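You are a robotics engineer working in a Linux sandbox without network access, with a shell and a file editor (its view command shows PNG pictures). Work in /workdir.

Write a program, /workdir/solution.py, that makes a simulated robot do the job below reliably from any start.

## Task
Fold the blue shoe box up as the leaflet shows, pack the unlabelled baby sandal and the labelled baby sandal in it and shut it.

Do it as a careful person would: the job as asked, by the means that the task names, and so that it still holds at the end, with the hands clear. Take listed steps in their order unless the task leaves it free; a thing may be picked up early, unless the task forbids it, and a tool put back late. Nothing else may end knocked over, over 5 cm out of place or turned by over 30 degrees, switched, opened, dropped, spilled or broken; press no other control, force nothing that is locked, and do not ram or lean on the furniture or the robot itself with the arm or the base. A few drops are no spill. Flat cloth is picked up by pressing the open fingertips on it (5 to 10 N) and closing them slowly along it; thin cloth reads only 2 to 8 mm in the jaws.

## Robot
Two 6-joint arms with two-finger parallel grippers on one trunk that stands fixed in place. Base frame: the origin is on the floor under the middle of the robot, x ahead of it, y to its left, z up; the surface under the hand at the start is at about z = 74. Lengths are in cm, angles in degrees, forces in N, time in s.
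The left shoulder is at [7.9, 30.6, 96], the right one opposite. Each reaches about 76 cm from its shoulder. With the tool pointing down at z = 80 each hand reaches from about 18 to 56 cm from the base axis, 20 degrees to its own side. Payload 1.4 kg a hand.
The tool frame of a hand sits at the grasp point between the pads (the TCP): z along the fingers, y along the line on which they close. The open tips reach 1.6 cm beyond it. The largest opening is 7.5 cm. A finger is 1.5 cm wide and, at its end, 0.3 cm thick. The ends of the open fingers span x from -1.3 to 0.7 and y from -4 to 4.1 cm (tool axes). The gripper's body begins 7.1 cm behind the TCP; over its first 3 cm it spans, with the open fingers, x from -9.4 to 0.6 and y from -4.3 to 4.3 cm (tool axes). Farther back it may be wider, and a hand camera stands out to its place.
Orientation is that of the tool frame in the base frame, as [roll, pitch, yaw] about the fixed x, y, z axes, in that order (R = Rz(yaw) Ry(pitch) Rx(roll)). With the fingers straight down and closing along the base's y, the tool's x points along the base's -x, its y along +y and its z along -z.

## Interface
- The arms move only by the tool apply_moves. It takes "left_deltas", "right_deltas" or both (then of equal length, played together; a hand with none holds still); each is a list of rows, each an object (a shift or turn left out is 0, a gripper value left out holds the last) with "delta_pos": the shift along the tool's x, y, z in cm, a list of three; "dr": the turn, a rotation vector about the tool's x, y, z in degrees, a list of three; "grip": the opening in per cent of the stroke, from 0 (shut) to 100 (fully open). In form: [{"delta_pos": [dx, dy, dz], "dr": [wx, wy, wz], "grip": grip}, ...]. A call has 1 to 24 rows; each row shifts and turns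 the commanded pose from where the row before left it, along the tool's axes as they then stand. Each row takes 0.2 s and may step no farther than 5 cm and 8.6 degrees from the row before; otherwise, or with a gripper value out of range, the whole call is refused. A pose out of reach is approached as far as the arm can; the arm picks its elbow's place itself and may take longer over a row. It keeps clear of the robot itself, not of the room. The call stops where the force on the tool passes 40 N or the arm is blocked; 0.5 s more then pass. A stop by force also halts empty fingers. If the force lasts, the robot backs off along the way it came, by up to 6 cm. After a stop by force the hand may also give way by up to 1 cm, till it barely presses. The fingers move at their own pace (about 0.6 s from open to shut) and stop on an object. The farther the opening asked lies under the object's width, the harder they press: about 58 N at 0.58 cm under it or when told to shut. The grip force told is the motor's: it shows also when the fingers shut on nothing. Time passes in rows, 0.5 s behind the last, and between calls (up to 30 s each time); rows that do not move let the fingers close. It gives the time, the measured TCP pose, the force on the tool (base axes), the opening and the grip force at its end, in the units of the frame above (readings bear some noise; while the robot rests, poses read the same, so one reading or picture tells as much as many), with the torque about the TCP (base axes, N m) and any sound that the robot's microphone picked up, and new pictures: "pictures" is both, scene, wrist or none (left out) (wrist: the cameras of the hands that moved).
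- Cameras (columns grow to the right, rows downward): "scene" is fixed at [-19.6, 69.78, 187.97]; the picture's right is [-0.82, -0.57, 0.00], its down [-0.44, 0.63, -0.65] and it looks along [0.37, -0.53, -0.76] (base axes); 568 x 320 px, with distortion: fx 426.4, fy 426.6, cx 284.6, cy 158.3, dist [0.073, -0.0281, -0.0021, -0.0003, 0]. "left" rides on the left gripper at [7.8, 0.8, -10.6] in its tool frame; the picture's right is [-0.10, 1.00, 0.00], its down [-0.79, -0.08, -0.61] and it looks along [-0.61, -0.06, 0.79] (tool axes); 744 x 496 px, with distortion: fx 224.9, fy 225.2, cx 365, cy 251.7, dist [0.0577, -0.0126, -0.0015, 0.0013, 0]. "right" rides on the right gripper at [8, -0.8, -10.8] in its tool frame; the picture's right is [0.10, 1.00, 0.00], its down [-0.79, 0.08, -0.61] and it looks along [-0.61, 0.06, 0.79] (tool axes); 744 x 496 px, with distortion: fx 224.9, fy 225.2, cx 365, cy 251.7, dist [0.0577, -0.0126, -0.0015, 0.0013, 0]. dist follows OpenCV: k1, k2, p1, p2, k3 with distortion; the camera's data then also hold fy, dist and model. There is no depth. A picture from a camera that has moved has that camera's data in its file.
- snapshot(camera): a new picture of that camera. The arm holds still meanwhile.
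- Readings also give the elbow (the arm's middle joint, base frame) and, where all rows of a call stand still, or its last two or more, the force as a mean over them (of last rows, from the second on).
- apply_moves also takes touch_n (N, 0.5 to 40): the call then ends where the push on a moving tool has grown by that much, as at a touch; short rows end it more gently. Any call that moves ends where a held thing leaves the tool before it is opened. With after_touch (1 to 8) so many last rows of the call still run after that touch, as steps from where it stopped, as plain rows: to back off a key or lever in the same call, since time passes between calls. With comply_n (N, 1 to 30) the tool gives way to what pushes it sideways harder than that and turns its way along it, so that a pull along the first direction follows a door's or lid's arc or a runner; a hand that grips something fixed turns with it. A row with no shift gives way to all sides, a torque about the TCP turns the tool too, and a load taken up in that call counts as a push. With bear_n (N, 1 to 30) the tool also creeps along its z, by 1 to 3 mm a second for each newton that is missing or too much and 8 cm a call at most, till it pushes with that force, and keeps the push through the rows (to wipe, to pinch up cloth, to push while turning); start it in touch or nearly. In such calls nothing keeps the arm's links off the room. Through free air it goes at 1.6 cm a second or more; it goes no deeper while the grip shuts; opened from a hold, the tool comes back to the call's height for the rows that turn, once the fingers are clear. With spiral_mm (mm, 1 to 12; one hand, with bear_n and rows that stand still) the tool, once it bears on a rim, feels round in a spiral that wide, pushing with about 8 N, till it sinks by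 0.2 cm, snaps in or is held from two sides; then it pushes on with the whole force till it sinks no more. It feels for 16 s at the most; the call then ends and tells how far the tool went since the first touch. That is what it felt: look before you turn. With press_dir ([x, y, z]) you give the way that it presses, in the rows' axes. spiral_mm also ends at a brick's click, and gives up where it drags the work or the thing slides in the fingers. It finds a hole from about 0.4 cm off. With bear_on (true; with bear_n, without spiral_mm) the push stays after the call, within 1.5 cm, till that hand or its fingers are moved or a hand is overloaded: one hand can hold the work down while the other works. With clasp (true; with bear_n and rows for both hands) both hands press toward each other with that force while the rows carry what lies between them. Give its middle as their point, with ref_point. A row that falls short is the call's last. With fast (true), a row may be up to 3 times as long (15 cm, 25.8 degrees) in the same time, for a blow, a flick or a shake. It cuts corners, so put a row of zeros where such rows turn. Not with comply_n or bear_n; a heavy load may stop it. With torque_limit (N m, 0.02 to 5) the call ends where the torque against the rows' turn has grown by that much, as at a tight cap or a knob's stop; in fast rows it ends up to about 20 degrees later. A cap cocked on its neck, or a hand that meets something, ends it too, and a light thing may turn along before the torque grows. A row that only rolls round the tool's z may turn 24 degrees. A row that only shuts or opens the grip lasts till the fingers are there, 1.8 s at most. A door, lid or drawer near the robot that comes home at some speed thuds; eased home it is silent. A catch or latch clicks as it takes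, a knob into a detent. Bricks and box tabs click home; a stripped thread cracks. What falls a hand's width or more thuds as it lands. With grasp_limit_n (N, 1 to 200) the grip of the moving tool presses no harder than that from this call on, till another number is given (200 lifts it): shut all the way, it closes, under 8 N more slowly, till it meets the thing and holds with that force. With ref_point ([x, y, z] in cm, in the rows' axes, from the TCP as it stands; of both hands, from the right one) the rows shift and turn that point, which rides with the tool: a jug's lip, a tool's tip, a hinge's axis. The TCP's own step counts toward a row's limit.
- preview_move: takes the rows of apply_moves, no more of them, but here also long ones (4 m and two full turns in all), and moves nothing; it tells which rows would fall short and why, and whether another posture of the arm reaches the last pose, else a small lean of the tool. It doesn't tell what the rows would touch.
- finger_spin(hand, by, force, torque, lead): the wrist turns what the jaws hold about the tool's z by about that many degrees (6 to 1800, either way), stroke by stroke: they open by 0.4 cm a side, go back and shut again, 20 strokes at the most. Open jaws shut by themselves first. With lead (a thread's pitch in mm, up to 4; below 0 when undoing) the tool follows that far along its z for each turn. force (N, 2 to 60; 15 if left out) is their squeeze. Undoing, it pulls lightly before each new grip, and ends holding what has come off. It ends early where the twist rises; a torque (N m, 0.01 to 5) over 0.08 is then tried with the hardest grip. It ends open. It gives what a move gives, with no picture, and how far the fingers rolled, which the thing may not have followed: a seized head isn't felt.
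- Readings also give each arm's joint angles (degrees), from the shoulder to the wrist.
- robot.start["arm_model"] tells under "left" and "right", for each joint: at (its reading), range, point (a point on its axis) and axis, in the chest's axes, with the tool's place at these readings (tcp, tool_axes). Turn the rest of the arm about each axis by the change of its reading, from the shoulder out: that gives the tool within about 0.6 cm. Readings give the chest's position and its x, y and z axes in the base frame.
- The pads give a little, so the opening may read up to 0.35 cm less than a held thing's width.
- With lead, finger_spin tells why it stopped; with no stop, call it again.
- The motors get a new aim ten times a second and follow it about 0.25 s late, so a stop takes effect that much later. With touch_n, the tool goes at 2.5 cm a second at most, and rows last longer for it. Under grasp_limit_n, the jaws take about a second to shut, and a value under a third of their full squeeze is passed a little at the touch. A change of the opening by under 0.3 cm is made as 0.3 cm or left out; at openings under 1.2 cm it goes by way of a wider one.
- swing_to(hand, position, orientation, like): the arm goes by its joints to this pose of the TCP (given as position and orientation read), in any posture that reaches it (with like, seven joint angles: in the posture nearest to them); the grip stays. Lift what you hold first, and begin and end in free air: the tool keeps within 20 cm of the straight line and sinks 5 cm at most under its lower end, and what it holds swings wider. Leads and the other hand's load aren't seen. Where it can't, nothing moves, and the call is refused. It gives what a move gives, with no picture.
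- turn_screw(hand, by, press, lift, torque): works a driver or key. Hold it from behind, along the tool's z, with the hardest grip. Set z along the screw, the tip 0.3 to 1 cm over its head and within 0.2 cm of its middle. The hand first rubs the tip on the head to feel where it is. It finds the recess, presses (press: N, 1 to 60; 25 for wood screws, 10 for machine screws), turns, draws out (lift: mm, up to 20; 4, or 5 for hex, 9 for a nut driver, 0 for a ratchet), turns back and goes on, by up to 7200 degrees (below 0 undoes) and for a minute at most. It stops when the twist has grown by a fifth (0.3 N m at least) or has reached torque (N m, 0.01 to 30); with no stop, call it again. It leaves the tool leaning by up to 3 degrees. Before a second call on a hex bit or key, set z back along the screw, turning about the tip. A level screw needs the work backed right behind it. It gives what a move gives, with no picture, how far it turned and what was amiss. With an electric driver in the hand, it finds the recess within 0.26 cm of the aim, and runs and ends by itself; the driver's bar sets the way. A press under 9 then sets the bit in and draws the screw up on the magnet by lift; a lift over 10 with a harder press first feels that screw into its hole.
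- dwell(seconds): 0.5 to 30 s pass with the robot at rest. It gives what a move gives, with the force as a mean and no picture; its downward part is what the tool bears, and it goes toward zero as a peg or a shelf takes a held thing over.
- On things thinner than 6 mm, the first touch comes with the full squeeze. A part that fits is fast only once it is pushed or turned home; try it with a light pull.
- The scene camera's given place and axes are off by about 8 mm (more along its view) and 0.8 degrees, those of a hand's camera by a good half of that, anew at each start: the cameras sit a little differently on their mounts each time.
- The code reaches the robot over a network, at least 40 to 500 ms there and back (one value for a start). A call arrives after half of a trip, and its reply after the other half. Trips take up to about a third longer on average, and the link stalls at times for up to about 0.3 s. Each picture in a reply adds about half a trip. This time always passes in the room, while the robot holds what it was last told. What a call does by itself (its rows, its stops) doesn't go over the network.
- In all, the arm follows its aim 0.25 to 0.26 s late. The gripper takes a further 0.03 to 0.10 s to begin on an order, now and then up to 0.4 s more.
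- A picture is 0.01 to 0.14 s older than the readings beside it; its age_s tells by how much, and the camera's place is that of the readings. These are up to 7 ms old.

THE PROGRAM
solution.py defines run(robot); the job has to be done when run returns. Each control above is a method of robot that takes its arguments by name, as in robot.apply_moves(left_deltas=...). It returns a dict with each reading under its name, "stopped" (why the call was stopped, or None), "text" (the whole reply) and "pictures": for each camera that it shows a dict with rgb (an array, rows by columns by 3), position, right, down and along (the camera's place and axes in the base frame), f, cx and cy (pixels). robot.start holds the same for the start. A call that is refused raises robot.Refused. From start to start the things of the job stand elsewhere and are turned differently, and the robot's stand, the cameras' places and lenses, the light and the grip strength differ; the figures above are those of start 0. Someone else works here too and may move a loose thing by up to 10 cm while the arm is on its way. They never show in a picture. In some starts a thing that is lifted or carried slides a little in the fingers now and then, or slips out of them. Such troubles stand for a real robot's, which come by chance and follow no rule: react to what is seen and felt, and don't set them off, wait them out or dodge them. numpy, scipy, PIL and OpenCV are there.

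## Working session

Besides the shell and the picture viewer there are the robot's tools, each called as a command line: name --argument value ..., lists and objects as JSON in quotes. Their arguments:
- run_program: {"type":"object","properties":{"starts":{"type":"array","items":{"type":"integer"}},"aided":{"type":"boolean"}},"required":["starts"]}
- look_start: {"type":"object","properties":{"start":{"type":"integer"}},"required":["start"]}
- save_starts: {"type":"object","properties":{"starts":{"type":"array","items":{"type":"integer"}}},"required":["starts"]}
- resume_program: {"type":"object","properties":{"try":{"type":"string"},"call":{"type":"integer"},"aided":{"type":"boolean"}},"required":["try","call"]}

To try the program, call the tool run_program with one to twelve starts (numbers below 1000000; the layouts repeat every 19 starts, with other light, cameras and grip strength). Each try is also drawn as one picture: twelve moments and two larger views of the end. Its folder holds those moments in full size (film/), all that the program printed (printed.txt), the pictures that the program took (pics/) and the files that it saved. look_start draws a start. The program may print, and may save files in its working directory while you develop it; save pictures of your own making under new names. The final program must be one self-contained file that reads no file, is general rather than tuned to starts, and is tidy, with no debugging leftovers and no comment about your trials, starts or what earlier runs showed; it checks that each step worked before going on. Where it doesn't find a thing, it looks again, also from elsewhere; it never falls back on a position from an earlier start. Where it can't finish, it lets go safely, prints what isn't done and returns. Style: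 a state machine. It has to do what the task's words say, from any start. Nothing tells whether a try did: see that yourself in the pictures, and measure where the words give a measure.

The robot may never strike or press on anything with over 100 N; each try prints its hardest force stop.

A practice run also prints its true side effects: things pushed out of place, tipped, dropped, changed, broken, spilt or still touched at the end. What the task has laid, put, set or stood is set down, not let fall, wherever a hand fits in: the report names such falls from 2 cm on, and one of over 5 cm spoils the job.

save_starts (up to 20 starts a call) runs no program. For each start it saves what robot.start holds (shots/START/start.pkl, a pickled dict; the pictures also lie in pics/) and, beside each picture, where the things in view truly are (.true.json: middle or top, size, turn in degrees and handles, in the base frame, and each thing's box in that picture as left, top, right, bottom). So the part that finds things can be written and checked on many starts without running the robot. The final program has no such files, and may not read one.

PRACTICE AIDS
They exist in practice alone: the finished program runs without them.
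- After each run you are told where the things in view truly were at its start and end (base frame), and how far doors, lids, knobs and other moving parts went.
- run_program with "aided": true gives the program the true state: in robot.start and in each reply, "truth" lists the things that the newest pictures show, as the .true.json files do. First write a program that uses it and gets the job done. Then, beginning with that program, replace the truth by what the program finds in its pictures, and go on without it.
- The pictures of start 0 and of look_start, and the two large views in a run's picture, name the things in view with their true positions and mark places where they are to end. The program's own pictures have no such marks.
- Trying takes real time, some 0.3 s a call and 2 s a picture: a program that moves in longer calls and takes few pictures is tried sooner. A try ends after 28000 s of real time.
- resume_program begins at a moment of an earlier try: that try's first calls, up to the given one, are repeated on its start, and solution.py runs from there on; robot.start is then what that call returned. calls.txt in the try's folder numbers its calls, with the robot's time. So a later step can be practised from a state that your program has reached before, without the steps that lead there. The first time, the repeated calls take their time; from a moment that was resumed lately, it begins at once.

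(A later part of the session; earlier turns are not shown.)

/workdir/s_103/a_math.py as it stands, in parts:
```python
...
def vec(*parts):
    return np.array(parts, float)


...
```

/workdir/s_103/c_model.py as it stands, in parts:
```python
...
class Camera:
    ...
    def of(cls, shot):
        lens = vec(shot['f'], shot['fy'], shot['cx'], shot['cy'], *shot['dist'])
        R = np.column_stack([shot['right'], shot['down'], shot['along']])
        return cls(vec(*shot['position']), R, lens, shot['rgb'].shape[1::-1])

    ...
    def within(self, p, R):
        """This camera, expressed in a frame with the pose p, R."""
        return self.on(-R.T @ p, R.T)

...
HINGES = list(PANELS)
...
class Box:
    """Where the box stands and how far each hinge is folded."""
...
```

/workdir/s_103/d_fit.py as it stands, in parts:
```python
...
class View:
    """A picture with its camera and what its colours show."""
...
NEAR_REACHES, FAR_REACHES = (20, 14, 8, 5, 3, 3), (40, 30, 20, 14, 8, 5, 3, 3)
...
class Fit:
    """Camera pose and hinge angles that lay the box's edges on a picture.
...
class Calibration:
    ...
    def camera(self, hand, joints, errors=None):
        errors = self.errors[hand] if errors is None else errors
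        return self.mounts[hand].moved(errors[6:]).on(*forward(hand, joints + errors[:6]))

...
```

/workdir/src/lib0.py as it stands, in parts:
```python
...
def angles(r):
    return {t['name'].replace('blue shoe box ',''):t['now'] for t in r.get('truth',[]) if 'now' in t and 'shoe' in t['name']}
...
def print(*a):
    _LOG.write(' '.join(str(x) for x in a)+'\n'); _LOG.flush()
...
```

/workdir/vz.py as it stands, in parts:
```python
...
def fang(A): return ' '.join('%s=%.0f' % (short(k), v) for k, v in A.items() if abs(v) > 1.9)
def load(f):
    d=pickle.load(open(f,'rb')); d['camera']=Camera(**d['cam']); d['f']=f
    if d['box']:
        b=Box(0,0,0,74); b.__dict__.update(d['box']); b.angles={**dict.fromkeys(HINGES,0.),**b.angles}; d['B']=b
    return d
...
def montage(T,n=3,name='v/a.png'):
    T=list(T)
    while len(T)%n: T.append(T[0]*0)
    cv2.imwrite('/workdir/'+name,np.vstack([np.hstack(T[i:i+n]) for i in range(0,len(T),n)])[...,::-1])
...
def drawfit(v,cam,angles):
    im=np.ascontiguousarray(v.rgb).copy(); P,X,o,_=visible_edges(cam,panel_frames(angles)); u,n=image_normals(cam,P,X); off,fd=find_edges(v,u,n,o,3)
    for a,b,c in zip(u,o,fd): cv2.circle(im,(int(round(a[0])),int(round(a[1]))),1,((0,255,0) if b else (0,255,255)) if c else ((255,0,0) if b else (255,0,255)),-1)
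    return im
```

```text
truly, at the start (base frame, cm): blue shoe box middle [36.5, -21.4, 74.1], turned -8.0 degrees; unlabelled baby sandal middle [51.8, 28.2, 76.6], turned -34.0 degrees; blue shoe box inside top [36.5, -21.2, 74.2], turned -8.0 degrees; labelled baby sandal middle [42.1, -57.1, 76.6], turned 109.0 degrees; blue shoe box wall top middle [34.3, -37.2, 74.1], turned to -0.0 degrees (shut 90.0, open 0.0); folded child t-shirt middle [35.1, 55.8, 79.1], turned -90.0 degrees; blue shoe box inner wall middle [33.8, -40.8, 74.1], turned to -0.0 degrees (shut 90.0, open 0.0); blue shoe box front wall middle [34.8, -33.7, 74.1], turned to -0.0 degrees (shut 90.0, open 0.0); folded child t-shirt middle [35.3, 56.5, 77.1], turned -89.0 degrees; folded child t-shirt middle [34.1, 55.9, 75.0], turned -91.0 degrees; blue shoe box left front ear middle [23.1, -31.3, 74.1], turned to -0.0 degrees (shut 90.0, open 0.0); blue shoe box right front ear middle [46.7, -34.6, 74.1], turned to -0.0 degrees (shut 90.0, open 0.0); blue shoe box left side middle [24.7, -19.7, 74.1], turned to -0.0 degrees (shut 90.0, open 0.0); blue shoe box lid flap middle [41.5, 14.1, 74.1], turned to 0.0 degrees (shut 90.0, open 0.0); blue shoe box right side middle [48.4, -23.0, 74.1], turned to -0.0 degrees (shut 90.0, open 0.0); blue shoe box left lid wing middle [29.2, 4.7, 74.1], turned to -0.0 degrees (shut 90.0, open 0.0)
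truly, at the end (base frame, cm): folded child t-shirt middle [35.1, 55.8, 79.1], turned -90.0 degrees; folded child t-shirt middle [35.3, 56.5, 77.1], turned -89.0 degrees; folded child t-shirt middle [34.1, 55.9, 75.0], turned -91.0 degrees; blue shoe box wall top middle [34.8, -18.0, 80.8], turned to 85.7 degrees (shut 90.0, open 0.0); blue shoe box front wall middle [34.7, -18.3, 77.5], turned to 89.6 degrees (shut 90.0, open 0.0); blue shoe box inner wall middle [34.9, -17.8, 77.5], turned to 93.6 degrees (shut 90.0, open 0.0); blue shoe box lid middle [39.1, -9.7, 80.6], turned to 92.9 degrees (shut 90.0, open 0.0); blue shoe box right lid wing middle [46.3, -13.8, 77.9], turned to 88.5 degrees (shut 90.0, open 0.0); blue shoe box right side middle [46.5, -14.2, 77.5], turned to 89.5 degrees (shut 90.0, open 0.0); blue shoe box left lid wing middle [31.6, -6.2, 77.9], turned to 88.5 degrees (shut 90.0, open 0.0); blue shoe box left side middle [31.1, -6.3, 77.5], turned to 89.5 degrees (shut 90.0, open 0.0); blue shoe box back wall middle [43.0, -2.1, 77.5], turned to 88.5 degrees (shut 90.0, open 0.0)
truly, parts that move: blue shoe box wall top turns from 90 (shut) to 0 (open) degrees: -0 at the start, -0 to 89.7 on the way, 85.7 at the end; blue shoe box inner wall turns from 90 (shut) to 0 (open) degrees: -0 at the start, -0 to 124.2 on the way, 93.6 at the end; blue shoe box front wall turns from 90 (shut) to 0 (open) degrees: -0 at the start, -0.9 to 91.3 on the way, 89.6 at the end; blue shoe box left front ear turns from 90 (shut) to 0 (open) degrees: -0 at the start, -20.6 to 147 on the way, 89.6 at the end; blue shoe box right front ear turns from 90 (shut) to 0 (open) degrees: -0 at the start, -26.7 to 139.2 on the way, 89.6 at the end; blue shoe box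 left side turns from 90 (shut) to 0 (open) degrees: -0 at the start, -0 to 145.2 on the way, 89.5 at the end; blue shoe box lid flap turns from 90 (shut) to 0 (open) degrees: 0 at the start, -5.2 to 117.4 on the way, 87.1 at the end; blue shoe box right side turns from 90 (shut) to 0 (open) degrees: -0 at the start, -0 to 147.4 on the way, 89.5 at the end
The sandals are packed and the box is shut.

start 409: the program ran to its end; ended at 917 s after 377 calls; force stops 0; side effects: none; picture: runs/104_start409/film.png
truly, at the start (base frame, cm): blue shoe box middle [46.6, -10.0, 74.1], turned 32.0 degrees; unlabelled baby sandal middle [62.8, 34.7, 76.6], turned 61.0 degrees; blue shoe box inside top [46.5, -9.8, 74.2], turned 32.0 degrees; labelled baby sandal middle [39.8, -48.7, 76.6], turned 89.0 degrees; blue shoe box left side middle [36.5, -16.3, 74.1], turned to -0.0 degrees (shut 90.0, open 0.0); blue shoe box left back ear middle [30.3, -6.4, 74.1], turned to 0.0 degrees (shut 90.0, open 0.0); folded child t-shirt middle [45.1, 60.8, 79.1], turned -90.0 degrees; blue shoe box left front ear middle [42.7, -26.2, 74.1], turned to -0.0 degrees (shut 90.0, open 0.0); folded child t-shirt middle [45.3, 61.5, 77.1], turned -89.0 degrees; blue shoe box lid flap middle [27.6, 20.4, 74.1], turned to 0.0 degrees (shut 90.0, open 0.0); folded child t-shirt middle [44.1, 60.9, 75.0], turned -91.0 degrees; blue shoe box back wall middle [40.0, 0.5, 74.1], turned to -0.0 degrees (shut 90.0, open 0.0); blue shoe box left lid wing middle [24.3, 5.3, 74.1], turned to -0.0 degrees (shut 90.0, open 0.0); blue shoe box front wall middle [53.2, -20.5, 74.1], turned to -0.0 degrees (shut 90.0, open 0.0); blue shoe box wall top middle [55.1, -23.5, 74.1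], turned to -0.0 degrees (shut 90.0, open 0.0); blue shoe box right lid wing middle [42.6, 16.8, 74.1], turned to 0.0 degrees (shut 90.0, open 0.0)
truly, at the end (base frame, cm): blue shoe box wall top middle [34.9, -16.3, 80.8], turned to 86.4 degrees (shut 90.0, open 0.0); blue shoe box front wall middle [34.8, -16.5, 77.5], turned to 89.6 degrees (shut 90.0, open 0.0); blue shoe box inner wall middle [35.0, -16.0, 77.5], turned to 93.0 degrees (shut 90.0, open 0.0); folded child t-shirt middle [45.1, 60.8, 79.1], turned -90.0 degrees; folded child t-shirt middle [45.3, 61.5, 77.1], turned -89.0 degrees; folded child t-shirt middle [44.1, 60.9, 75.0], turned -91.0 degrees; blue shoe box lid middle [39.2, -7.9, 80.6], turned to 92.9 degrees (shut 90.0, open 0.0); blue shoe box right lid wing middle [46.4, -12.0, 77.9], turned to 88.5 degrees (shut 90.0, open 0.0); blue shoe box right side middle [46.6, -12.4, 77.5], turned to 89.5 degrees (shut 90.0, open 0.0); blue shoe box left lid wing middle [31.6, -4.4, 77.9], turned to 88.5 degrees (shut 90.0, open 0.0); blue shoe box left side middle [31.2, -4.5, 77.5], turned to 89.5 degrees (shut 90.0, open 0.0); blue shoe box back wall middle [43.1, -0.3, 77.5], turned to 88.4 degrees (shut 90.0, open 0.0)
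truly, parts that move: blue shoe box left side turns from 90 (shut) to 0 (open) degrees: -0 at the start, -0 to 145.5 on the way, 89.5 at the end; blue shoe box left back ear turns from 90 (shut) to 0 (open) degrees: 0 at the start, -21.4 to 146.6 on the way, 90 at the end; blue shoe box left front ear turns from 90 (shut) to 0 (open) degrees: -0 at the start, -21.4 to 145.8 on the way, 89.6 at the end; blue shoe box lid flap turns from 90 (shut) to 0 (open) degrees: 0 at the start, -4.9 to 117.5 on the way, 87.1 at the end; blue shoe box back wall turns from 90 (shut) to 0 (open) degrees: -0 at the start, -0.7 to 90.4 on the way, 88.4 at the end; blue shoe box left lid wing turns from 90 (shut) to 0 (open) degrees: -0 at the start, -0 to 145.8 on the way, 88.5 at the end; blue shoe box front wall turns from 90 (shut) to 0 (open) degrees: -0 at the start, -1.8 to 91.4 on the way, 89.6 at the end; blue shoe box wall top turns from 90 (shut) to 0 (open) degrees: -0 at the start, -0 to 89.9 on the way, 86.4 at the end
The sandals are packed and the box is shut.

start 410: the program ran to its end; ended at 891 s after 390 calls; force stops 0; side effects: none; picture: runs/104_start410/film.png
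truly, at the start (base frame, cm): blue shoe box middle [44.5, -17.8, 74.1], turned 14.0 degrees; unlabelled baby sandal middle [51.3, 25.2, 76.6], turned 98.0 degrees; blue shoe box inside top [44.5, -17.6, 74.2], turned 14.0 degrees; labelled baby sandal middle [43.7, -53.9, 76.6], turned 16.0 degrees; blue shoe box left front ear middle [35.7, -32.0, 74.1], turned to -0.0 degrees (shut 90.0, open 0.0); folded child t-shirt middle [40.1, 50.8, 79.1], turned -90.0 degrees; blue shoe box wall top middle [48.3, -33.3, 74.1], turned to -0.0 degrees (shut 90.0, open 0.0); blue shoe box front wall middle [47.5, -29.8, 74.1], turned to -0.0 degrees (shut 90.0, open 0.0); blue shoe box inner wall middle [49.2, -36.8, 74.1], turned to -0.0 degrees (shut 90.0, open 0.0); blue shoe box left side middle [32.9, -20.6, 74.1], turned to -0.0 degrees (shut 90.0, open 0.0); folded child t-shirt middle [40.3, 51.5, 77.1], turned -89.0 degrees; folded child t-shirt middle [39.1, 50.9, 75.0], turned -91.0 degrees; blue shoe box right front ear middle [58.9, -26.3, 74.1], turned to -0.0 degrees (shut 90.0, open 0.0); blue shoe box left back ear middle [30.1, -9.2, 74.1], turned to 0.0 degrees (shut 90.0, open 0.0); blue shoe box lid flap middle [36.0, 17.1, 74.1], turned to 0.0 degrees (shut 90.0, open 0.0); blue shoe box right side middle [56.1, -14.9, 74.1], turned to -0.0 degrees (shut 90.0, open 0.0)
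truly, at the end (base frame, cm): folded child t-shirt middle [40.1, 50.8, 79.1], turned -90.0 degrees; folded child t-shirt middle [40.3, 51.5, 77.1], turned -89.0 degrees; folded child t-shirt middle [39.1, 50.9, 75.0], turned -91.0 degrees; blue shoe box wall top middle [34.5, -16.6, 80.8], turned to 87.1 degrees (shut 90.0, open 0.0); blue shoe box front wall middle [34.4, -16.8, 77.5], turned to 89.6 degrees (shut 90.0, open 0.0); blue shoe box inner wall middle [34.7, -16.3, 77.5], turned to 92.3 degrees (shut 90.0, open 0.0); blue shoe box lid flap middle [34.9, -15.9, 77.8], turned to 87.7 degrees (shut 90.0, open 0.0); blue shoe box lid middle [38.6, -8.0, 80.7], turned to 92.2 degrees (shut 90.0, open 0.0); blue shoe box right side middle [46.1, -12.3, 77.5], turned to 89.3 degrees (shut 90.0, open 0.0); blue shoe box left lid wing middle [30.9, -4.9, 78.1], turned to 88.5 degrees (shut 90.0, open 0.0); blue shoe box left side middle [30.4, -4.9, 77.5], turned to 89.3 degrees (shut 90.0, open 0.0); blue shoe box back wall middle [42.2, -0.3, 77.5], turned to 88.2 degrees (shut 90.0, open 0.0)
truly, parts that move: blue shoe box left front ear turns from 90 (shut) to 0 (open) degrees: -0 at the start, -29.4 to 146.7 on the way, 89.6 at the end; blue shoe box wall top turns from 90 (shut) to 0 (open) degrees: -0 at the start, -0 to 90.7 on the way, 87.1 at the end; blue shoe box front wall turns from 90 (shut) to 0 (open) degrees: -0 at the start, -1.6 to 91 on the way, 89.6 at the end; blue shoe box inner wall turns from 90 (shut) to 0 (open) degrees: -0 at the start, -0 to 124.5 on the way, 92.3 at the end; blue shoe box left side turns from 90 (shut) to 0 (open) degrees: -0 at the start, -0 to 149 on the way, 89.3 at the end; blue shoe box right front ear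 turns from 90 (shut) to 0 (open) degrees: -0 at the start, -22.8 to 138.5 on the way, 89.6 at the end; blue shoe box left back ear turns from 90 (shut) to 0 (open) degrees: 0 at the start, -29.3 to 146.2 on the way, 89.6 at the end; blue shoe box lid flap turns from 90 (shut) to 0 (open) degrees: 0 at the start, -5.3 to 118.1 on the way, 87.7 at the end
The sandals are packed and the box is shut.

start 411: the program ran to its end; ended at 974 s after 427 calls; force stops 0; side effects: none; picture: runs/104_start411/film.png
truly, at the start (base frame, cm): blue shoe box middle [44.3, -12.2, 74.1], turned -9.0 degrees; unlabelled baby sandal middle [46.5, 33.6, 76.6], turned -70.0 degrees; blue shoe box inside top [44.4, -12.0, 74.2], turned -9.0 degrees; labelled baby sandal middle [64.2, -45.3, 76.6], turned -14.0 degrees; folded child t-shirt middle [45.1, 60.8, 79.1], turned -90.0 degrees; tape dispenser middle [3.0, -73.0, 99.6], turned -160.0 degrees; folded child t-shirt middle [45.3, 61.5, 77.1], turned -89.0 degrees; folded child t-shirt middle [44.1, 60.9, 75.0], turned -91.0 degrees; blue shoe box lid flap middle [49.7, 23.3, 74.1], turned to 0.0 degrees (shut 90.0, open 0.0); blue shoe box inner wall middle [41.4, -31.6, 74.1], turned to -0.0 degrees (shut 90.0, open 0.0); blue shoe box left lid wing middle [37.3, 13.9, 74.1], turned to -0.0 degrees (shut 90.0, open 0.0); blue shoe box wall top middle [42.0, -28.0, 74.1], turned to -0.0 degrees (shut 90.0, open 0.0); blue shoe box left front ear middle [30.8, -22.0, 74.1], turned to -0.0 degrees (shut 90.0, open 0.0); blue shoe box front wall middle [42.5, -24.5, 74.1], turned to -0.0 degrees (shut 90.0, open 0.0); blue shoe box lid middle [48.0, 11.9, 74.1], turned to -0.0 degrees (shut 90.0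, open 0.0); marker pen middle [-15.0, -65.0, 96.9], turned -70.0 degrees
truly, at the end (base frame, cm): blue shoe box wall top middle [36.1, -17.0, 80.8], turned to 84.3 degrees (shut 90.0, open 0.0); blue shoe box front wall middle [36.0, -17.3, 77.5], turned to 89.6 degrees (shut 90.0, open 0.0); blue shoe box inner wall middle [36.3, -16.7, 77.5], turned to 95.0 degrees (shut 90.0, open 0.0); blue shoe box lid flap middle [36.5, -16.4, 77.7], turned to 87.6 degrees (shut 90.0, open 0.0); folded child t-shirt middle [45.1, 60.8, 79.1], turned -90.0 degrees; blue shoe box lid middle [40.5, -8.7, 80.7], turned to 92.3 degrees (shut 90.0, open 0.0); blue shoe box right lid wing middle [47.7, -12.9, 78.1], turned to 88.5 degrees (shut 90.0, open 0.0); blue shoe box right side middle [47.9, -13.2, 77.5], turned to 89.3 degrees (shut 90.0, open 0.0); blue shoe box left lid wing middle [33.0, -5.2, 78.1], turned to 88.5 degrees (shut 90.0, open 0.0); blue shoe box left side middle [32.5, -5.2, 77.5], turned to 89.3 degrees (shut 90.0, open 0.0); blue shoe box back wall middle [44.5, -1.1, 77.5], turned to 88.3 degrees (shut 90.0, open 0.0); tape dispenser middle [3.0, -73.0, 99.6], turned -160.0 degrees
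truly, parts that move: blue shoe box lid flap turns from 90 (shut) to 0 (open) degrees: 0 at the start, -5.2 to 117.5 on the way, 87.6 at the end; blue shoe box inner wall turns from 90 (shut) to 0 (open) degrees: -0 at the start, -0.1 to 121.6 on the way, 95 at the end; blue shoe box left lid wing turns from 90 (shut) to 0 (open) degrees: -0 at the start, -0 to 145.3 on the way, 88.5 at the end; blue shoe box wall top turns from 90 (shut) to 0 (open) degrees: -0 at the start, -0 to 88.1 on the way, 84.3 at the end; blue shoe box left front ear turns from 90 (shut) to 0 (open) degrees: -0 at the start, -24.6 to 146.6 on the way, 89.6 at the end; blue shoe box front wall turns from 90 (shut) to 0 (open) degrees: -0 at the start, -1 to 91 on the way, 89.6 at the end; blue shoe box lid turns from 90 (shut) to 0 (open) degrees: -0 at the start, -1.9 to 92.3 on the way, 92.3 at the end; blue shoe box left back ear turns from 90 (shut) to 0 (open) degrees: 0 at the start, -24.6 to 146.6 on the way, 89.7 at the end
folding the far side up: the far side lies flat again
The sandals are packed and the box is shut.

start 414: the program ran to its end; ended at 886 s after 380 calls; force stops 0; side effects: none; picture: runs/104_start414/film.png
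truly, at the start (base frame, cm): blue shoe box middle [36.0, -11.9, 74.1], turned 2.0 degrees; unlabelled baby sandal middle [31.0, 37.4, 76.6], turned -78.0 degrees; blue shoe box inside top [36.0, -11.7, 74.2], turned 2.0 degrees; labelled baby sandal middle [30.4, -47.1, 76.6], turned 114.0 degrees; blue shoe box front wall middle [36.5, -24.3, 74.1], turned to -0.0 degrees (shut 90.0, open 0.0); blue shoe box wall top middle [36.6, -27.9, 74.1], turned to -0.0 degrees (shut 90.0, open 0.0); blue shoe box inner wall middle [36.8, -31.4, 74.1], turned to -0.0 degrees (shut 90.0, open 0.0); blue shoe box right front ear middle [48.4, -23.1, 74.1], turned to -0.0 degrees (shut 90.0, open 0.0); blue shoe box left front ear middle [24.5, -24.1, 74.1], turned to -0.0 degrees (shut 90.0, open 0.0); blue shoe box right side middle [47.9, -11.4, 74.1], turned to -0.0 degrees (shut 90.0, open 0.0); folded child t-shirt middle [35.1, 60.8, 79.1], turned -90.0 degrees; blue shoe box lid flap middle [34.5, 23.9, 74.1], turned to 0.0 degrees (shut 90.0, open 0.0); blue shoe box left side middle [24.0, -12.4, 74.1], turned to -0.0 degrees (shut 90.0, open 0.0); folded child t-shirt middle [35.3, 61.5, 77.1], turned -89.0 degrees; folded child t-shirt middle [34.1, 60.9, 75.0], turned -91.0 degrees; blue shoe box back wall middle [35.5, 0.5, 74.1], turned to -0.0 degrees (shut 90.0, open 0.0)
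truly, at the end (base frame, cm): blue shoe box wall top middle [34.2, -18.5, 80.8], turned to 88.4 degrees (shut 90.0, open 0.0); folded child t-shirt middle [35.1, 60.8, 79.1], turned -90.0 degrees; blue shoe box front wall middle [34.1, -18.7, 77.5], turned to 89.6 degrees (shut 90.0, open 0.0); blue shoe box inner wall middle [34.3, -18.2, 77.5], turned to 90.9 degrees (shut 90.0, open 0.0); folded child t-shirt middle [35.3, 61.5, 77.1], turned -89.0 degrees; folded child t-shirt middle [34.1, 60.9, 75.0], turned -91.0 degrees; blue shoe box lid middle [38.5, -10.2, 80.5], turned to 93.1 degrees (shut 90.0, open 0.0); blue shoe box right side middle [45.9, -14.7, 77.5], turned to 89.6 degrees (shut 90.0, open 0.0); blue shoe box right lid wing middle [45.7, -14.3, 77.8], turned to 88.5 degrees (shut 90.0, open 0.0); blue shoe box left lid wing middle [31.1, -6.6, 77.8], turned to 88.5 degrees (shut 90.0, open 0.0); blue shoe box left side middle [30.6, -6.7, 77.5], turned to 89.6 degrees (shut 90.0, open 0.0); blue shoe box back wall middle [42.5, -2.6, 77.5], turned to 89.0 degrees (shut 90.0, open 0.0)
truly, parts that move: blue shoe box front wall turns from 90 (shut) to 0 (open) degrees: -0 at the start, -1.5 to 92 on the way, 89.6 at the end; blue shoe box wall top turns from 90 (shut) to 0 (open) degrees: -0 at the start, -0 to 91.5 on the way, 88.4 at the end; blue shoe box inner wall turns from 90 (shut) to 0 (open) degrees: -0 at the start, -0 to 124.3 on the way, 90.9 at the end; blue shoe box right front ear turns from 90 (shut) to 0 (open) degrees: -0 at the start, -27.9 to 139.6 on the way, 89.6 at the end; blue shoe box left front ear turns from 90 (shut) to 0 (open) degrees: -0 at the start, -14.8 to 145.7 on the way, 89.6 at the end; blue shoe box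 right side turns from 90 (shut) to 0 (open) degrees: -0 at the start, -0 to 148.7 on the way, 89.6 at the end; blue shoe box lid flap turns from 90 (shut) to 0 (open) degrees: 0 at the start, -4.8 to 116.7 on the way, 87 at the end; blue shoe box left side turns from 90 (shut) to 0 (open) degrees: -0 at the start, -0 to 143.6 on the way, 89.6 at the end
The sandals are packed and the box is shut.

start 417: the program ran to its end; ended at 928 s after 401 calls; force stops 0; side effects: none; picture: runs/104_start417/film.png
truly, at the start (base frame, cm): blue shoe box middle [54.3, -14.0, 74.1], turned 24.0 degrees; unlabelled baby sandal middle [50.0, 33.0, 76.6], turned -122.0 degrees; blue shoe box inside top [54.3, -13.8, 74.2], turned 24.0 degrees; labelled baby sandal middle [42.4, -40.0, 76.6], turned -80.0 degrees; folded child t-shirt middle [50.1, 60.8, 79.1], turned -90.0 degrees; folded child t-shirt middle [50.3, 61.5, 77.1], turned -89.0 degrees; tape dispenser middle [8.0, -73.0, 99.6], turned -160.0 degrees; folded child t-shirt middle [49.1, 60.9, 75.0], turned -91.0 degrees; blue shoe box lid flap middle [39.5, 18.7, 74.1], turned to 0.0 degrees (shut 90.0, open 0.0); top drawer cabinet drawer middle [-10.0, -65.1, 87.2], slid to 0.0 (shut 0.0, open 37.5); blue shoe box left front ear middle [48.3, -29.6, 74.1], turned to -0.0 degrees (shut 90.0, open 0.0); blue shoe box right lid wing middle [54.0, 13.1, 74.1], turned to 0.0 degrees (shut 90.0, open 0.0); blue shoe box lid middle [44.3, 8.2, 74.1], turned to -0.0 degrees (shut 90.0, open 0.0)
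truly, at the end (base frame, cm): blue shoe box wall top middle [35.3, -17.0, 80.8], turned to 87.4 degrees (shut 90.0, open 0.0); blue shoe box front wall middle [35.2, -17.3, 77.5], turned to 89.6 degrees (shut 90.0, open 0.0); blue shoe box inner wall middle [35.5, -16.7, 77.5], turned to 92.0 degrees (shut 90.0, open 0.0); folded child t-shirt middle [50.1, 60.8, 79.1], turned -90.0 degrees; folded child t-shirt middle [50.3, 61.5, 77.1], turned -89.0 degrees; folded child t-shirt middle [49.1, 60.9, 75.0], turned -91.0 degrees; blue shoe box lid middle [39.8, -8.7, 80.5], turned to 93.3 degrees (shut 90.0, open 0.0); blue shoe box right side middle [47.1, -13.4, 77.5], turned to 89.5 degrees (shut 90.0, open 0.0); blue shoe box left lid wing middle [32.3, -5.1, 77.9], turned to 88.5 degrees (shut 90.0, open 0.0); blue shoe box left side middle [31.9, -5.2, 77.5], turned to 89.5 degrees (shut 90.0, open 0.0); blue shoe box back wall middle [43.8, -1.2, 77.5], turned to 88.2 degrees (shut 90.0, open 0.0)
truly, parts that move: blue shoe box lid flap turns from 90 (shut) to 0 (open) degrees: 0 at the start, -4.8 to 118.8 on the way, 86.7 at the end; top drawer cabinet drawer slides from 0 (shut) to 375 (open) mm: 0 at the start, 0 to 0 on the way, 0 at the end; blue shoe box left front ear turns from 90 (shut) to 0 (open) degrees: -0 at the start, -46.2 to 146.3 on the way, 89.6 at the end; blue shoe box right lid wing turns from 90 (shut) to 0 (open) degrees: 0 at the start, 0 to 145.9 on the way, 88.5 at the end; blue shoe box lid turns from 90 (shut) to 0 (open) degrees: -0 at the start, -2.2 to 93.3 on the way, 93.3 at the end; blue shoe box left lid wing turns from 90 (shut) to 0 (open) degrees: 0 at the start, 0 to 145.5 on the way, 88.5 at the end; blue shoe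 box left side turns from 90 (shut) to 0 (open) degrees: -0 at the start, -6.8 to 152.9 on the way, 89.5 at the end; blue shoe box front wall turns from 90 (shut) to 0 (open) degrees: -0 at the start, -1.1 to 91.1 on the way, 89.6 at the end
The sandals are packed and the box is shut.
```

```bash
cd /workdir; ls runs/104_start407 runs/104_start407/pics | head -120 | tr '\n' ' '; echo; sed -n 140,260p runs/104_start407/calls.txt | cut -c1-150 | grep -v apply_moves$; sed -n 100,176p s/g_fold.py
```

```text
runs/104_start407: calls.txt film film.png pics printed.txt solution.py  runs/104_start407/pics: 000_left.json 000_left.png 000_right.json 000_right.png 000_scene.json 000_scene.png 003_scene.json 003_scene.png 005_right.json 005_right.png 009_left.json 009_left.png 012_left.json 012_left.png 015_left.json 015_left.png 017_left.json 017_left.png 021_right.json 021_right.png 024_right.json 024_right.png 027_right.json 027_right.png 029_right.json 029_right.png 033_left.json 033_left.png 035_left.json 035_left.png 038_left.json 038_left.png 041_left.json 041_left.png 049_left.json 049_left.png 051_left.json 051_left.png 055_left.json 055_left.png 058_left.json 058_left.png 061_right.json 061_right.png 064_right.json 064_right.png 068_right.json 068_right.png 081_right.json 081_right.png 091_right.json 091_right.png 101_right.json 101_right.png 105_left.json 105_left.png 107_left.json 107_left.png 110_left.json 110_left.png 112_left.json 112_left.png 116_right.json 116_right.png 118_right.json 118_right.png 120_right.json 120_right.png 123_right.json 123_right.png 126_left.json 126_left.png 130_right.json 130_right.png 147_left.json 147_left.png 150_right.json 150_right.png 160_right.json 160_right.png 166_right.json 166_right.png 172_left.json 172_left.png 191_left.json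 191_left.png 194_right.json 194_right.png 203_right.json 203_right.png 211_scene.json 211_scene.png 213_right.json 213_right.png 216_right.json 216_right.png 223_right.json 223_right.png 226_right.json 226_right.png 232_left.json 232_left.png 247_left.json 247_left.png 250_right.json 250_right.png 261_right.json 261_right.png 268_right.json 268_right.png 276_right.json 
144 340.0 s dwell
149 352.1 s swing_to
153 361.3 s swing_to
155 365.7 s snapshot
158 373.5 s snapshot
163 395.9 s dwell
166 400.0 s snapshot
169 406.6 s swing_to
172 413.6 s swing_to
173 413.8 s snapshot
175 417.2 s snapshot
178 424.2 s snapshot
184 437.0 s snapshot
187 443.4 s snapshot
193 456.0 s snapshot
196 473.9 s dwell
206 498.9 s snapshot
209 506.6 s snapshot
216 532.8 s dwell
219 536.9 s snapshot
222 553.3 s dwell
225 557.3 s snapshot
227 562.4 s swing_to
230 569.4 s swing_to
232 573.6 s snapshot
239 587.5 s snapshot
242 592.7 s snapshot
245 600.1 s snapshot
249 620.2 s dwell
253 628.9 s snapshot
257 648.9 s dwell
        self.arms.travel('right', p, within_reach('right', p, leaning(0)), height=self.level(9),
                         grip=7.5, rest=2)
        self.look('right', *scans)

    def touch_down(self, stroke, R, opening):
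        """Sets the finger on the table beside the edge; gives its depth and the force to bear."""
        arms, hand, pad = self.arms, 'right', stroke.pad(opening)
        hinge, way, _ = self.arc(stroke)
        start = hinge + way(0) * (stroke.length + 1.4)
        arms.travel(hand, start + 6 * UP, R, pad, grip=opening)
        arms.follow(hand, landing(start, R, 6), pad, rest=2)
        sunk = (start - arms.at(hand, pad))[2]
        return UP * min(sunk, 0.9), UP * (-3.5 if sunk < 0.9 else 0)

    def pry(self, stroke, top, leans):
        """Carries an edge up on the shut fingers by friction and back, which leaves a crease ajar.

        The fingers lean over the card, from the first lean to the second, to keep their bite.
        """
        arms, hand, pad, length = self.arms, 'right', stroke.pad(0), stroke.length
        hinge, way, leaning = self.arc(stroke)
        depth, bear = self.touch_down(stroke, leaning(leans[0]), 0)
        to_hold = self.held[0] - hinge - way(0) * length
        aside = way(0) - to_hold / (to_hold @ way(0))

        def stop(angle, force, gap=0, bear=0):
            return (hinge - depth + way(angle) * (length + gap),
                    leaning(np.interp(angle, (0, top), leans)), bear + (aside - way(angle)) * force)

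        arms.follow(hand, [stop(0, force, gap, bear) for gap, force in
                           ((1, 0), (0.4, 1.5), (0, 3), (0, 4.5), (0, 6))], pad, rest=2)
        self.note('pushed %.2f' % depth[2], hand, pad)
        for angles in ((0, 1, 2, 4, 6, 9, 12), sweep(15, top, 3)):
            arms.follow(hand, [stop(a, 6) for a in angles], pad)
            self.note('pried', hand, pad)
            if np.linalg.norm(arms.at(hand, pad) + depth - hinge) < length - 2.5:
                break
        else:
            arms.wait(8)
            angles = sweep(top - 3, 3, 4)
            arms.follow(hand, [stop(a, 3 + 3 * a / top) for a in angles], pad)
        arms.follow(hand, [stop(angles[-1], *row) for row in ((1, 0), (0, 2), (0, 3))], pad)
        arms.line(hand, arms.at(hand) + 7 * UP, leaning(0))

    def crease(self, stroke, first):
        """Gets behind a panel that is ajar and folds it far over, so that it stays upright."""
        arms, hand, length, pad = self.arms, 'right', stroke.length, stroke.pad(3)
        hinge, way, leaning = self.arc(stroke)
        R, middle = leaning(-5), max(first - 15, 60)

        def behind(angle):
            return hinge + way(angle) * (length - (2.2 if first < 60 else 2.9))

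        if first < 60:
            depth, _ = self.touch_down(stroke, R, 7.5)

            def under(angle):
                return hinge - depth + way(angle) * length - UP * min(2.2, angle / 22 + 0.6)

            angles = sweep(first, middle - 5, 5)
            pushes = np.interp(angles, (9, 18, 40, 70), (3, 6.5, 6.5, 3.5))
            arms.follow(hand, [(under(9) + way(0) * 1.2, R), (under(first) + way(0) * 0.5, R)]
                        + [(under(a), R, -way(0) * push) for a, push in zip(angles, pushes)],
                        stroke.pad(7.5))
        else:
            arms.travel(hand, behind(middle) + way(0) * 3, R, pad, height=self.level(10), grip=3)
        self.note('half', hand, stroke.pad(7.5))
        arms.follow(hand, [(behind(a), R, way(a + 90) * 3.5) for a in sweep(middle, 140, 9)]
                    + [(behind(143), R, -(way(0) * 0.4 + UP) * push)
                       for push in sweep(6, stroke.press, 3.3)], pad, grip=3)
        arms.wait(10)
        self.note('creased', hand, pad)
        arms.follow(hand, [(behind(140), R, -UP * 5)]
                    + [(behind(a), R) for a in (135, 120, 105, 90, 72)]
                    + [(behind(72) + UP * z, R) for z in (2, 5)], pad)

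    def grasp(self, pinch, angles, flat=None):
```

View /workdir/runs/104_start407/film.png

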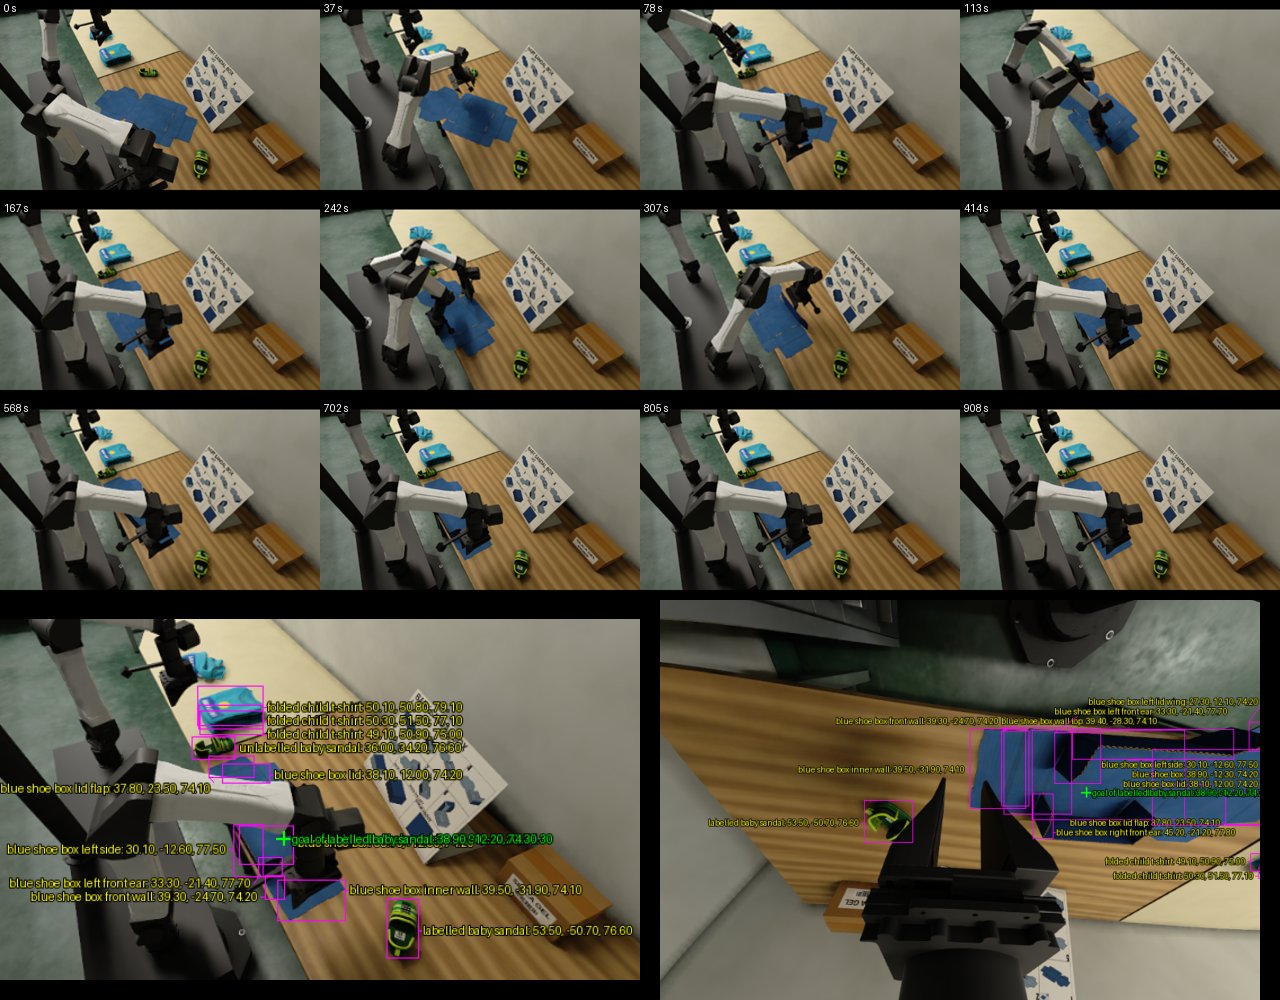

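View /workdir/runs/104_start398/film.png

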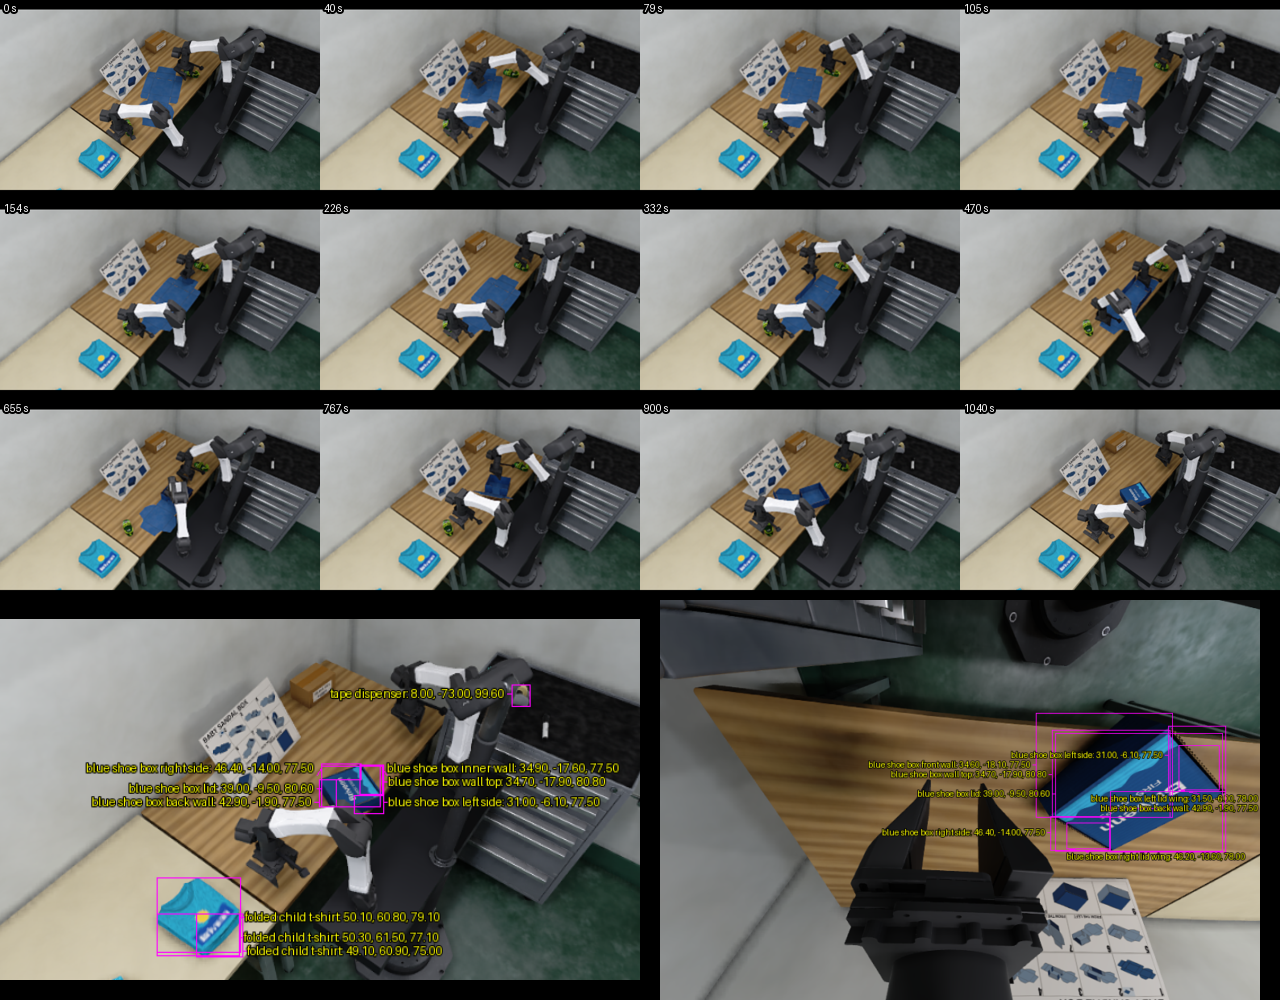

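```bash
cd /workdir; ls runs/104_start407/pics | grep png | tail -42 | tr '\n' ' '; sed -n 245,300p runs/104_start407/calls.txt | cut -c1-110 | tr '\n' ';'; echo; sed -n 44,62p s/f_hands.py; cat pm.py; grep -n -i "ear" s/c_model.py; python3 pm.py 104_start407 right 276 330
```

```text
232_left.png 247_left.png 250_right.png 261_right.png 268_right.png 276_right.png 283_right.png 286_left.png 290_right.png 298_right.png 307_right.png 316_right.png 325_scene.png 327_right.png 330_left.png 333_right.png 335_right.png 344_scene.png 346_right.png 349_left.png 352_right.png 354_right.png 363_scene.png 365_right.png 368_left.png 371_right.png 373_right.png 382_scene.png 384_right.png 387_left.png 390_right.png 392_right.png 401_scene.png 403_right.png 406_left.png 409_right.png 411_right.png 420_scene.png 422_right.png 425_left.png 428_right.png 430_right.png 245 600.1 s snapshot;246 602.2 s apply_moves;247 604.0 s apply_moves;248 609.5 s apply_moves;249 620.2 s dwell;250 623.1 s apply_moves;251 625.3 s apply_moves;252 628.6 s apply_moves;253 628.9 s snapshot;254 630.9 s apply_moves;255 632.7 s apply_moves;256 638.2 s apply_moves;257 648.9 s dwell;258 651.9 s apply_moves;259 654.0 s apply_moves;260 657.7 s apply_moves;261 657.9 s snapshot;262 660.0 s apply_moves;263 661.7 s apply_moves;264 667.3 s apply_moves;265 678.0 s dwell;266 681.0 s apply_moves;267 683.2 s apply_moves;268 686.5 s apply_moves;269 686.8 s snapshot;270 688.9 s apply_moves;271 690.6 s apply_moves;272 692.6 s apply_moves;273 696.1 s apply_moves;274 697.0 s swing_to;275 698.6 s apply_moves;276 700.9 s apply_moves;277 701.8 s swing_to;278 702.0 s snapshot;279 705.1 s apply_moves;280 705.3 s snapshot;281 708.4 s apply_moves;282 711.0 s apply_moves;283 711.2 s snapshot;284 714.9 s apply_moves;285 717.4 s apply_moves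;286 717.6 s snapshot;287 720.3 s apply_moves;288 720.5 s snapshot;289 722.6 s apply_moves;290 724.7 s apply_moves;291 726.6 s apply_moves;292 730.0 s apply_moves;293 730.9 s swing_to;294 732.4 s apply_moves;295 735.0 s apply_moves;296 736.0 s swing_to;297 736.2 s snapshot;298 739.3 s apply_moves;299 739.5 s snapshot;300 742.6 s apply_moves;

class Pinch(NamedTuple):
    """Where the jaws take a panel, and which way the fingers point, on the flat blank.

    With face 1 the tool's y points up from the blank, with face -1 down.
    """
    hand: str
    panel: str
    x: float
    y: float
    way: float
    face: int
    opening: float = 5

    @property
    def axes(self):
        y, z = UP * self.face, rot_z(self.way)[:, 0]
        return np.column_stack([np.cross(y, z), y, z])

import sys,glob,cv2,json,numpy as np
# pm.py RUN cam first last [step] : montage of a try's own pictures
d=glob.glob(f'/workdir/runs/{sys.argv[1]}*')[0]; cam=sys.argv[2]; a,b=int(sys.argv[3]),int(sys.argv[4]); step=int(sys.argv[5]) if len(sys.argv)>5 else 1
F=[f for f in sorted(glob.glob(f'{d}/pics/*_{cam}.png')) if a<=int(f.split('/')[-1].split('_')[0])<=b][::step]
T=[]
for f in F:
    im=cv2.resize(cv2.imread(f),(372,248),interpolation=cv2.INTER_AREA); j=json.load(open(f[:-3]+'json'))
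    cv2.putText(im,f.split('/')[-1][:-4]+' '+str([round(x) for x in j['position']]),(3,14),0,0.45,(0,255,255),1); T.append(im)
while len(T)%4: T.append(T[0]*0)
cv2.imwrite('/workdir/v/a.png',np.vstack([np.hstack(T[i:i+4]) for i in range(0,len(T),4)])); print(len(F))
70:    ear = [(8.9, 8.76), (15.2, 8.76), (15.2, 12.95), (14.35, 14.76), (8.9, 14.76)]
73:    for name, sx in (('near', -1), ('far', 1)):
77:            panels['%s %s ear' % (name, end)] = (name + ' side', (0, sy),
78:                                                 [(sx * x, sy * y) for x, y in ear])
7
```

View /workdir/v/a.png

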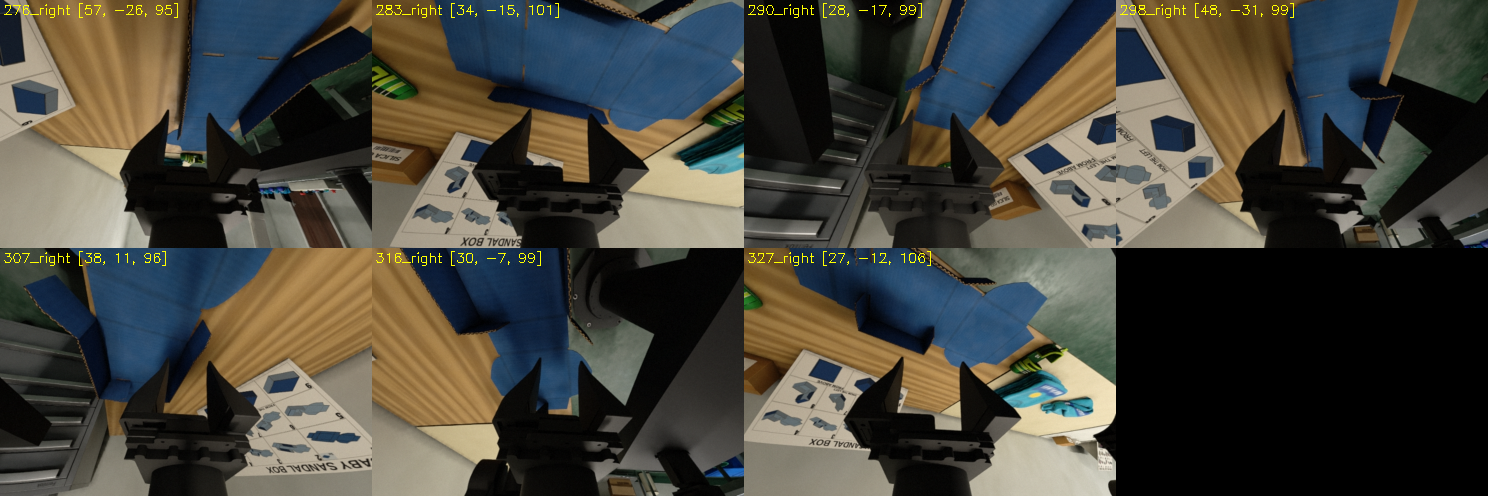

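```bash
cd /workdir; cat > v/t2.py <<'E'
exec(open('vz.py').read())
import json
def shot(n):
    j=json.load(open(f'runs/104_start407/pics/{n}.json')); j['rgb']=cv2.imread(f'runs/104_start407/pics/{n}.png')[...,::-1].copy(); return j
T=[]
for n in ('316_right','333_right','335_right','354_right','428_right','430_right'):
    j=shot(n); cam=Camera.of(j); v=View(j['rgb'],cam); B=Box(38.9,-12.3,2,74)
    B.angles.update({'near side':87,'far side':87,'near front ear':87,'far front ear':85,'far back ear':87,'near back ear':-23})
    c=cam.within(B.origin,B.axes)
    f0=Fit(v,c,B.angles,np.diag(vec(3,3,3,5,5,1)**2),{k:3 for k in HINGES if B.angles[k]},FAR_REACHES)
    o=[]
    for g in (-40,-25,-10,15,40,65,85,105):
        A={**B.angles,'near back ear':g}
        f=Fit(v,f0.camera,A,np.diag(vec(1.5,1.5,.3,.5,.5,.1)**2),{**{k:3 for k in HINGES if B.angles[k]},'near back ear':8},NEAR_REACHES)
        o.append((g,round(f.angles['near back ear']),round(f.score)))
    print(n,f0.count,f0.wrong,f0.camera.p.round(1),fang(f0.angles),o)
    T.append(drawfit(v,f0.camera,f0.angles))
montage(T,2)
E
python3 v/t2.py
```

```text
316_right 151 16 [-7.5  4.1 24.4] NS=92 NFE=87 NBE=-16 FS=86 FFE=85 FBE=92 [(-40, -40, 101), (-25, -8, 105), (-10, 2, 123), (15, 2, 123), (40, 38, 114), (65, 65, 114), (85, 85, 114), (105, 105, 114)]
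333_right 237 32 [-5.8 -3.9 27.7] NS=88 NFE=84 NBE=-17 FS=87 FFE=82 FBE=93 [(-40, -34, 184), (-25, -17, 177), (-10, -13, 175), (15, 23, 185), (40, 35, 184), (65, 65, 184), (85, 85, 183), (105, 105, 184)]
335_right 256 9 [-12.9   6.   24.8] NS=86 NFE=86 NBE=-26 FS=87 FFE=84 FBE=91 [(-40, -28, 234), (-25, -28, 234), (-10, 0, 217), (15, 15, 211), (40, 40, 212), (65, 65, 209), (85, 85, 209), (105, 105, 209)]
354_right 197 6 [-11.9   5.7  25. ] NS=83 NFE=87 NBE=-27 FS=88 FFE=85 FBE=89 [(-40, -28, 160), (-25, -27, 162), (-10, -3, 158), (15, 15, 154), (40, 40, 154), (65, 65, 154), (85, 85, 154), (105, 105, 154)]
428_right 236 35 [-5.8 -3.9 27.9] NS=88 NFE=84 NBE=-19 FS=87 FFE=82 FBE=93 [(-40, -34, 179), (-25, -17, 175), (-10, -12, 173), (15, 25, 185), (40, 35, 185), (65, 65, 186), (85, 85, 185), (105, 105, 184)]
430_right 262 12 [-12.9   6.   25.3] NS=86 NFE=86 NBE=-25 FS=87 FFE=84 FBE=91 [(-40, -28, 235), (-25, -25, 237), (-10, 0, 222), (15, 15, 213), (40, 40, 214), (65, 65, 211), (85, 85, 211), (105, 105, 211)]
```

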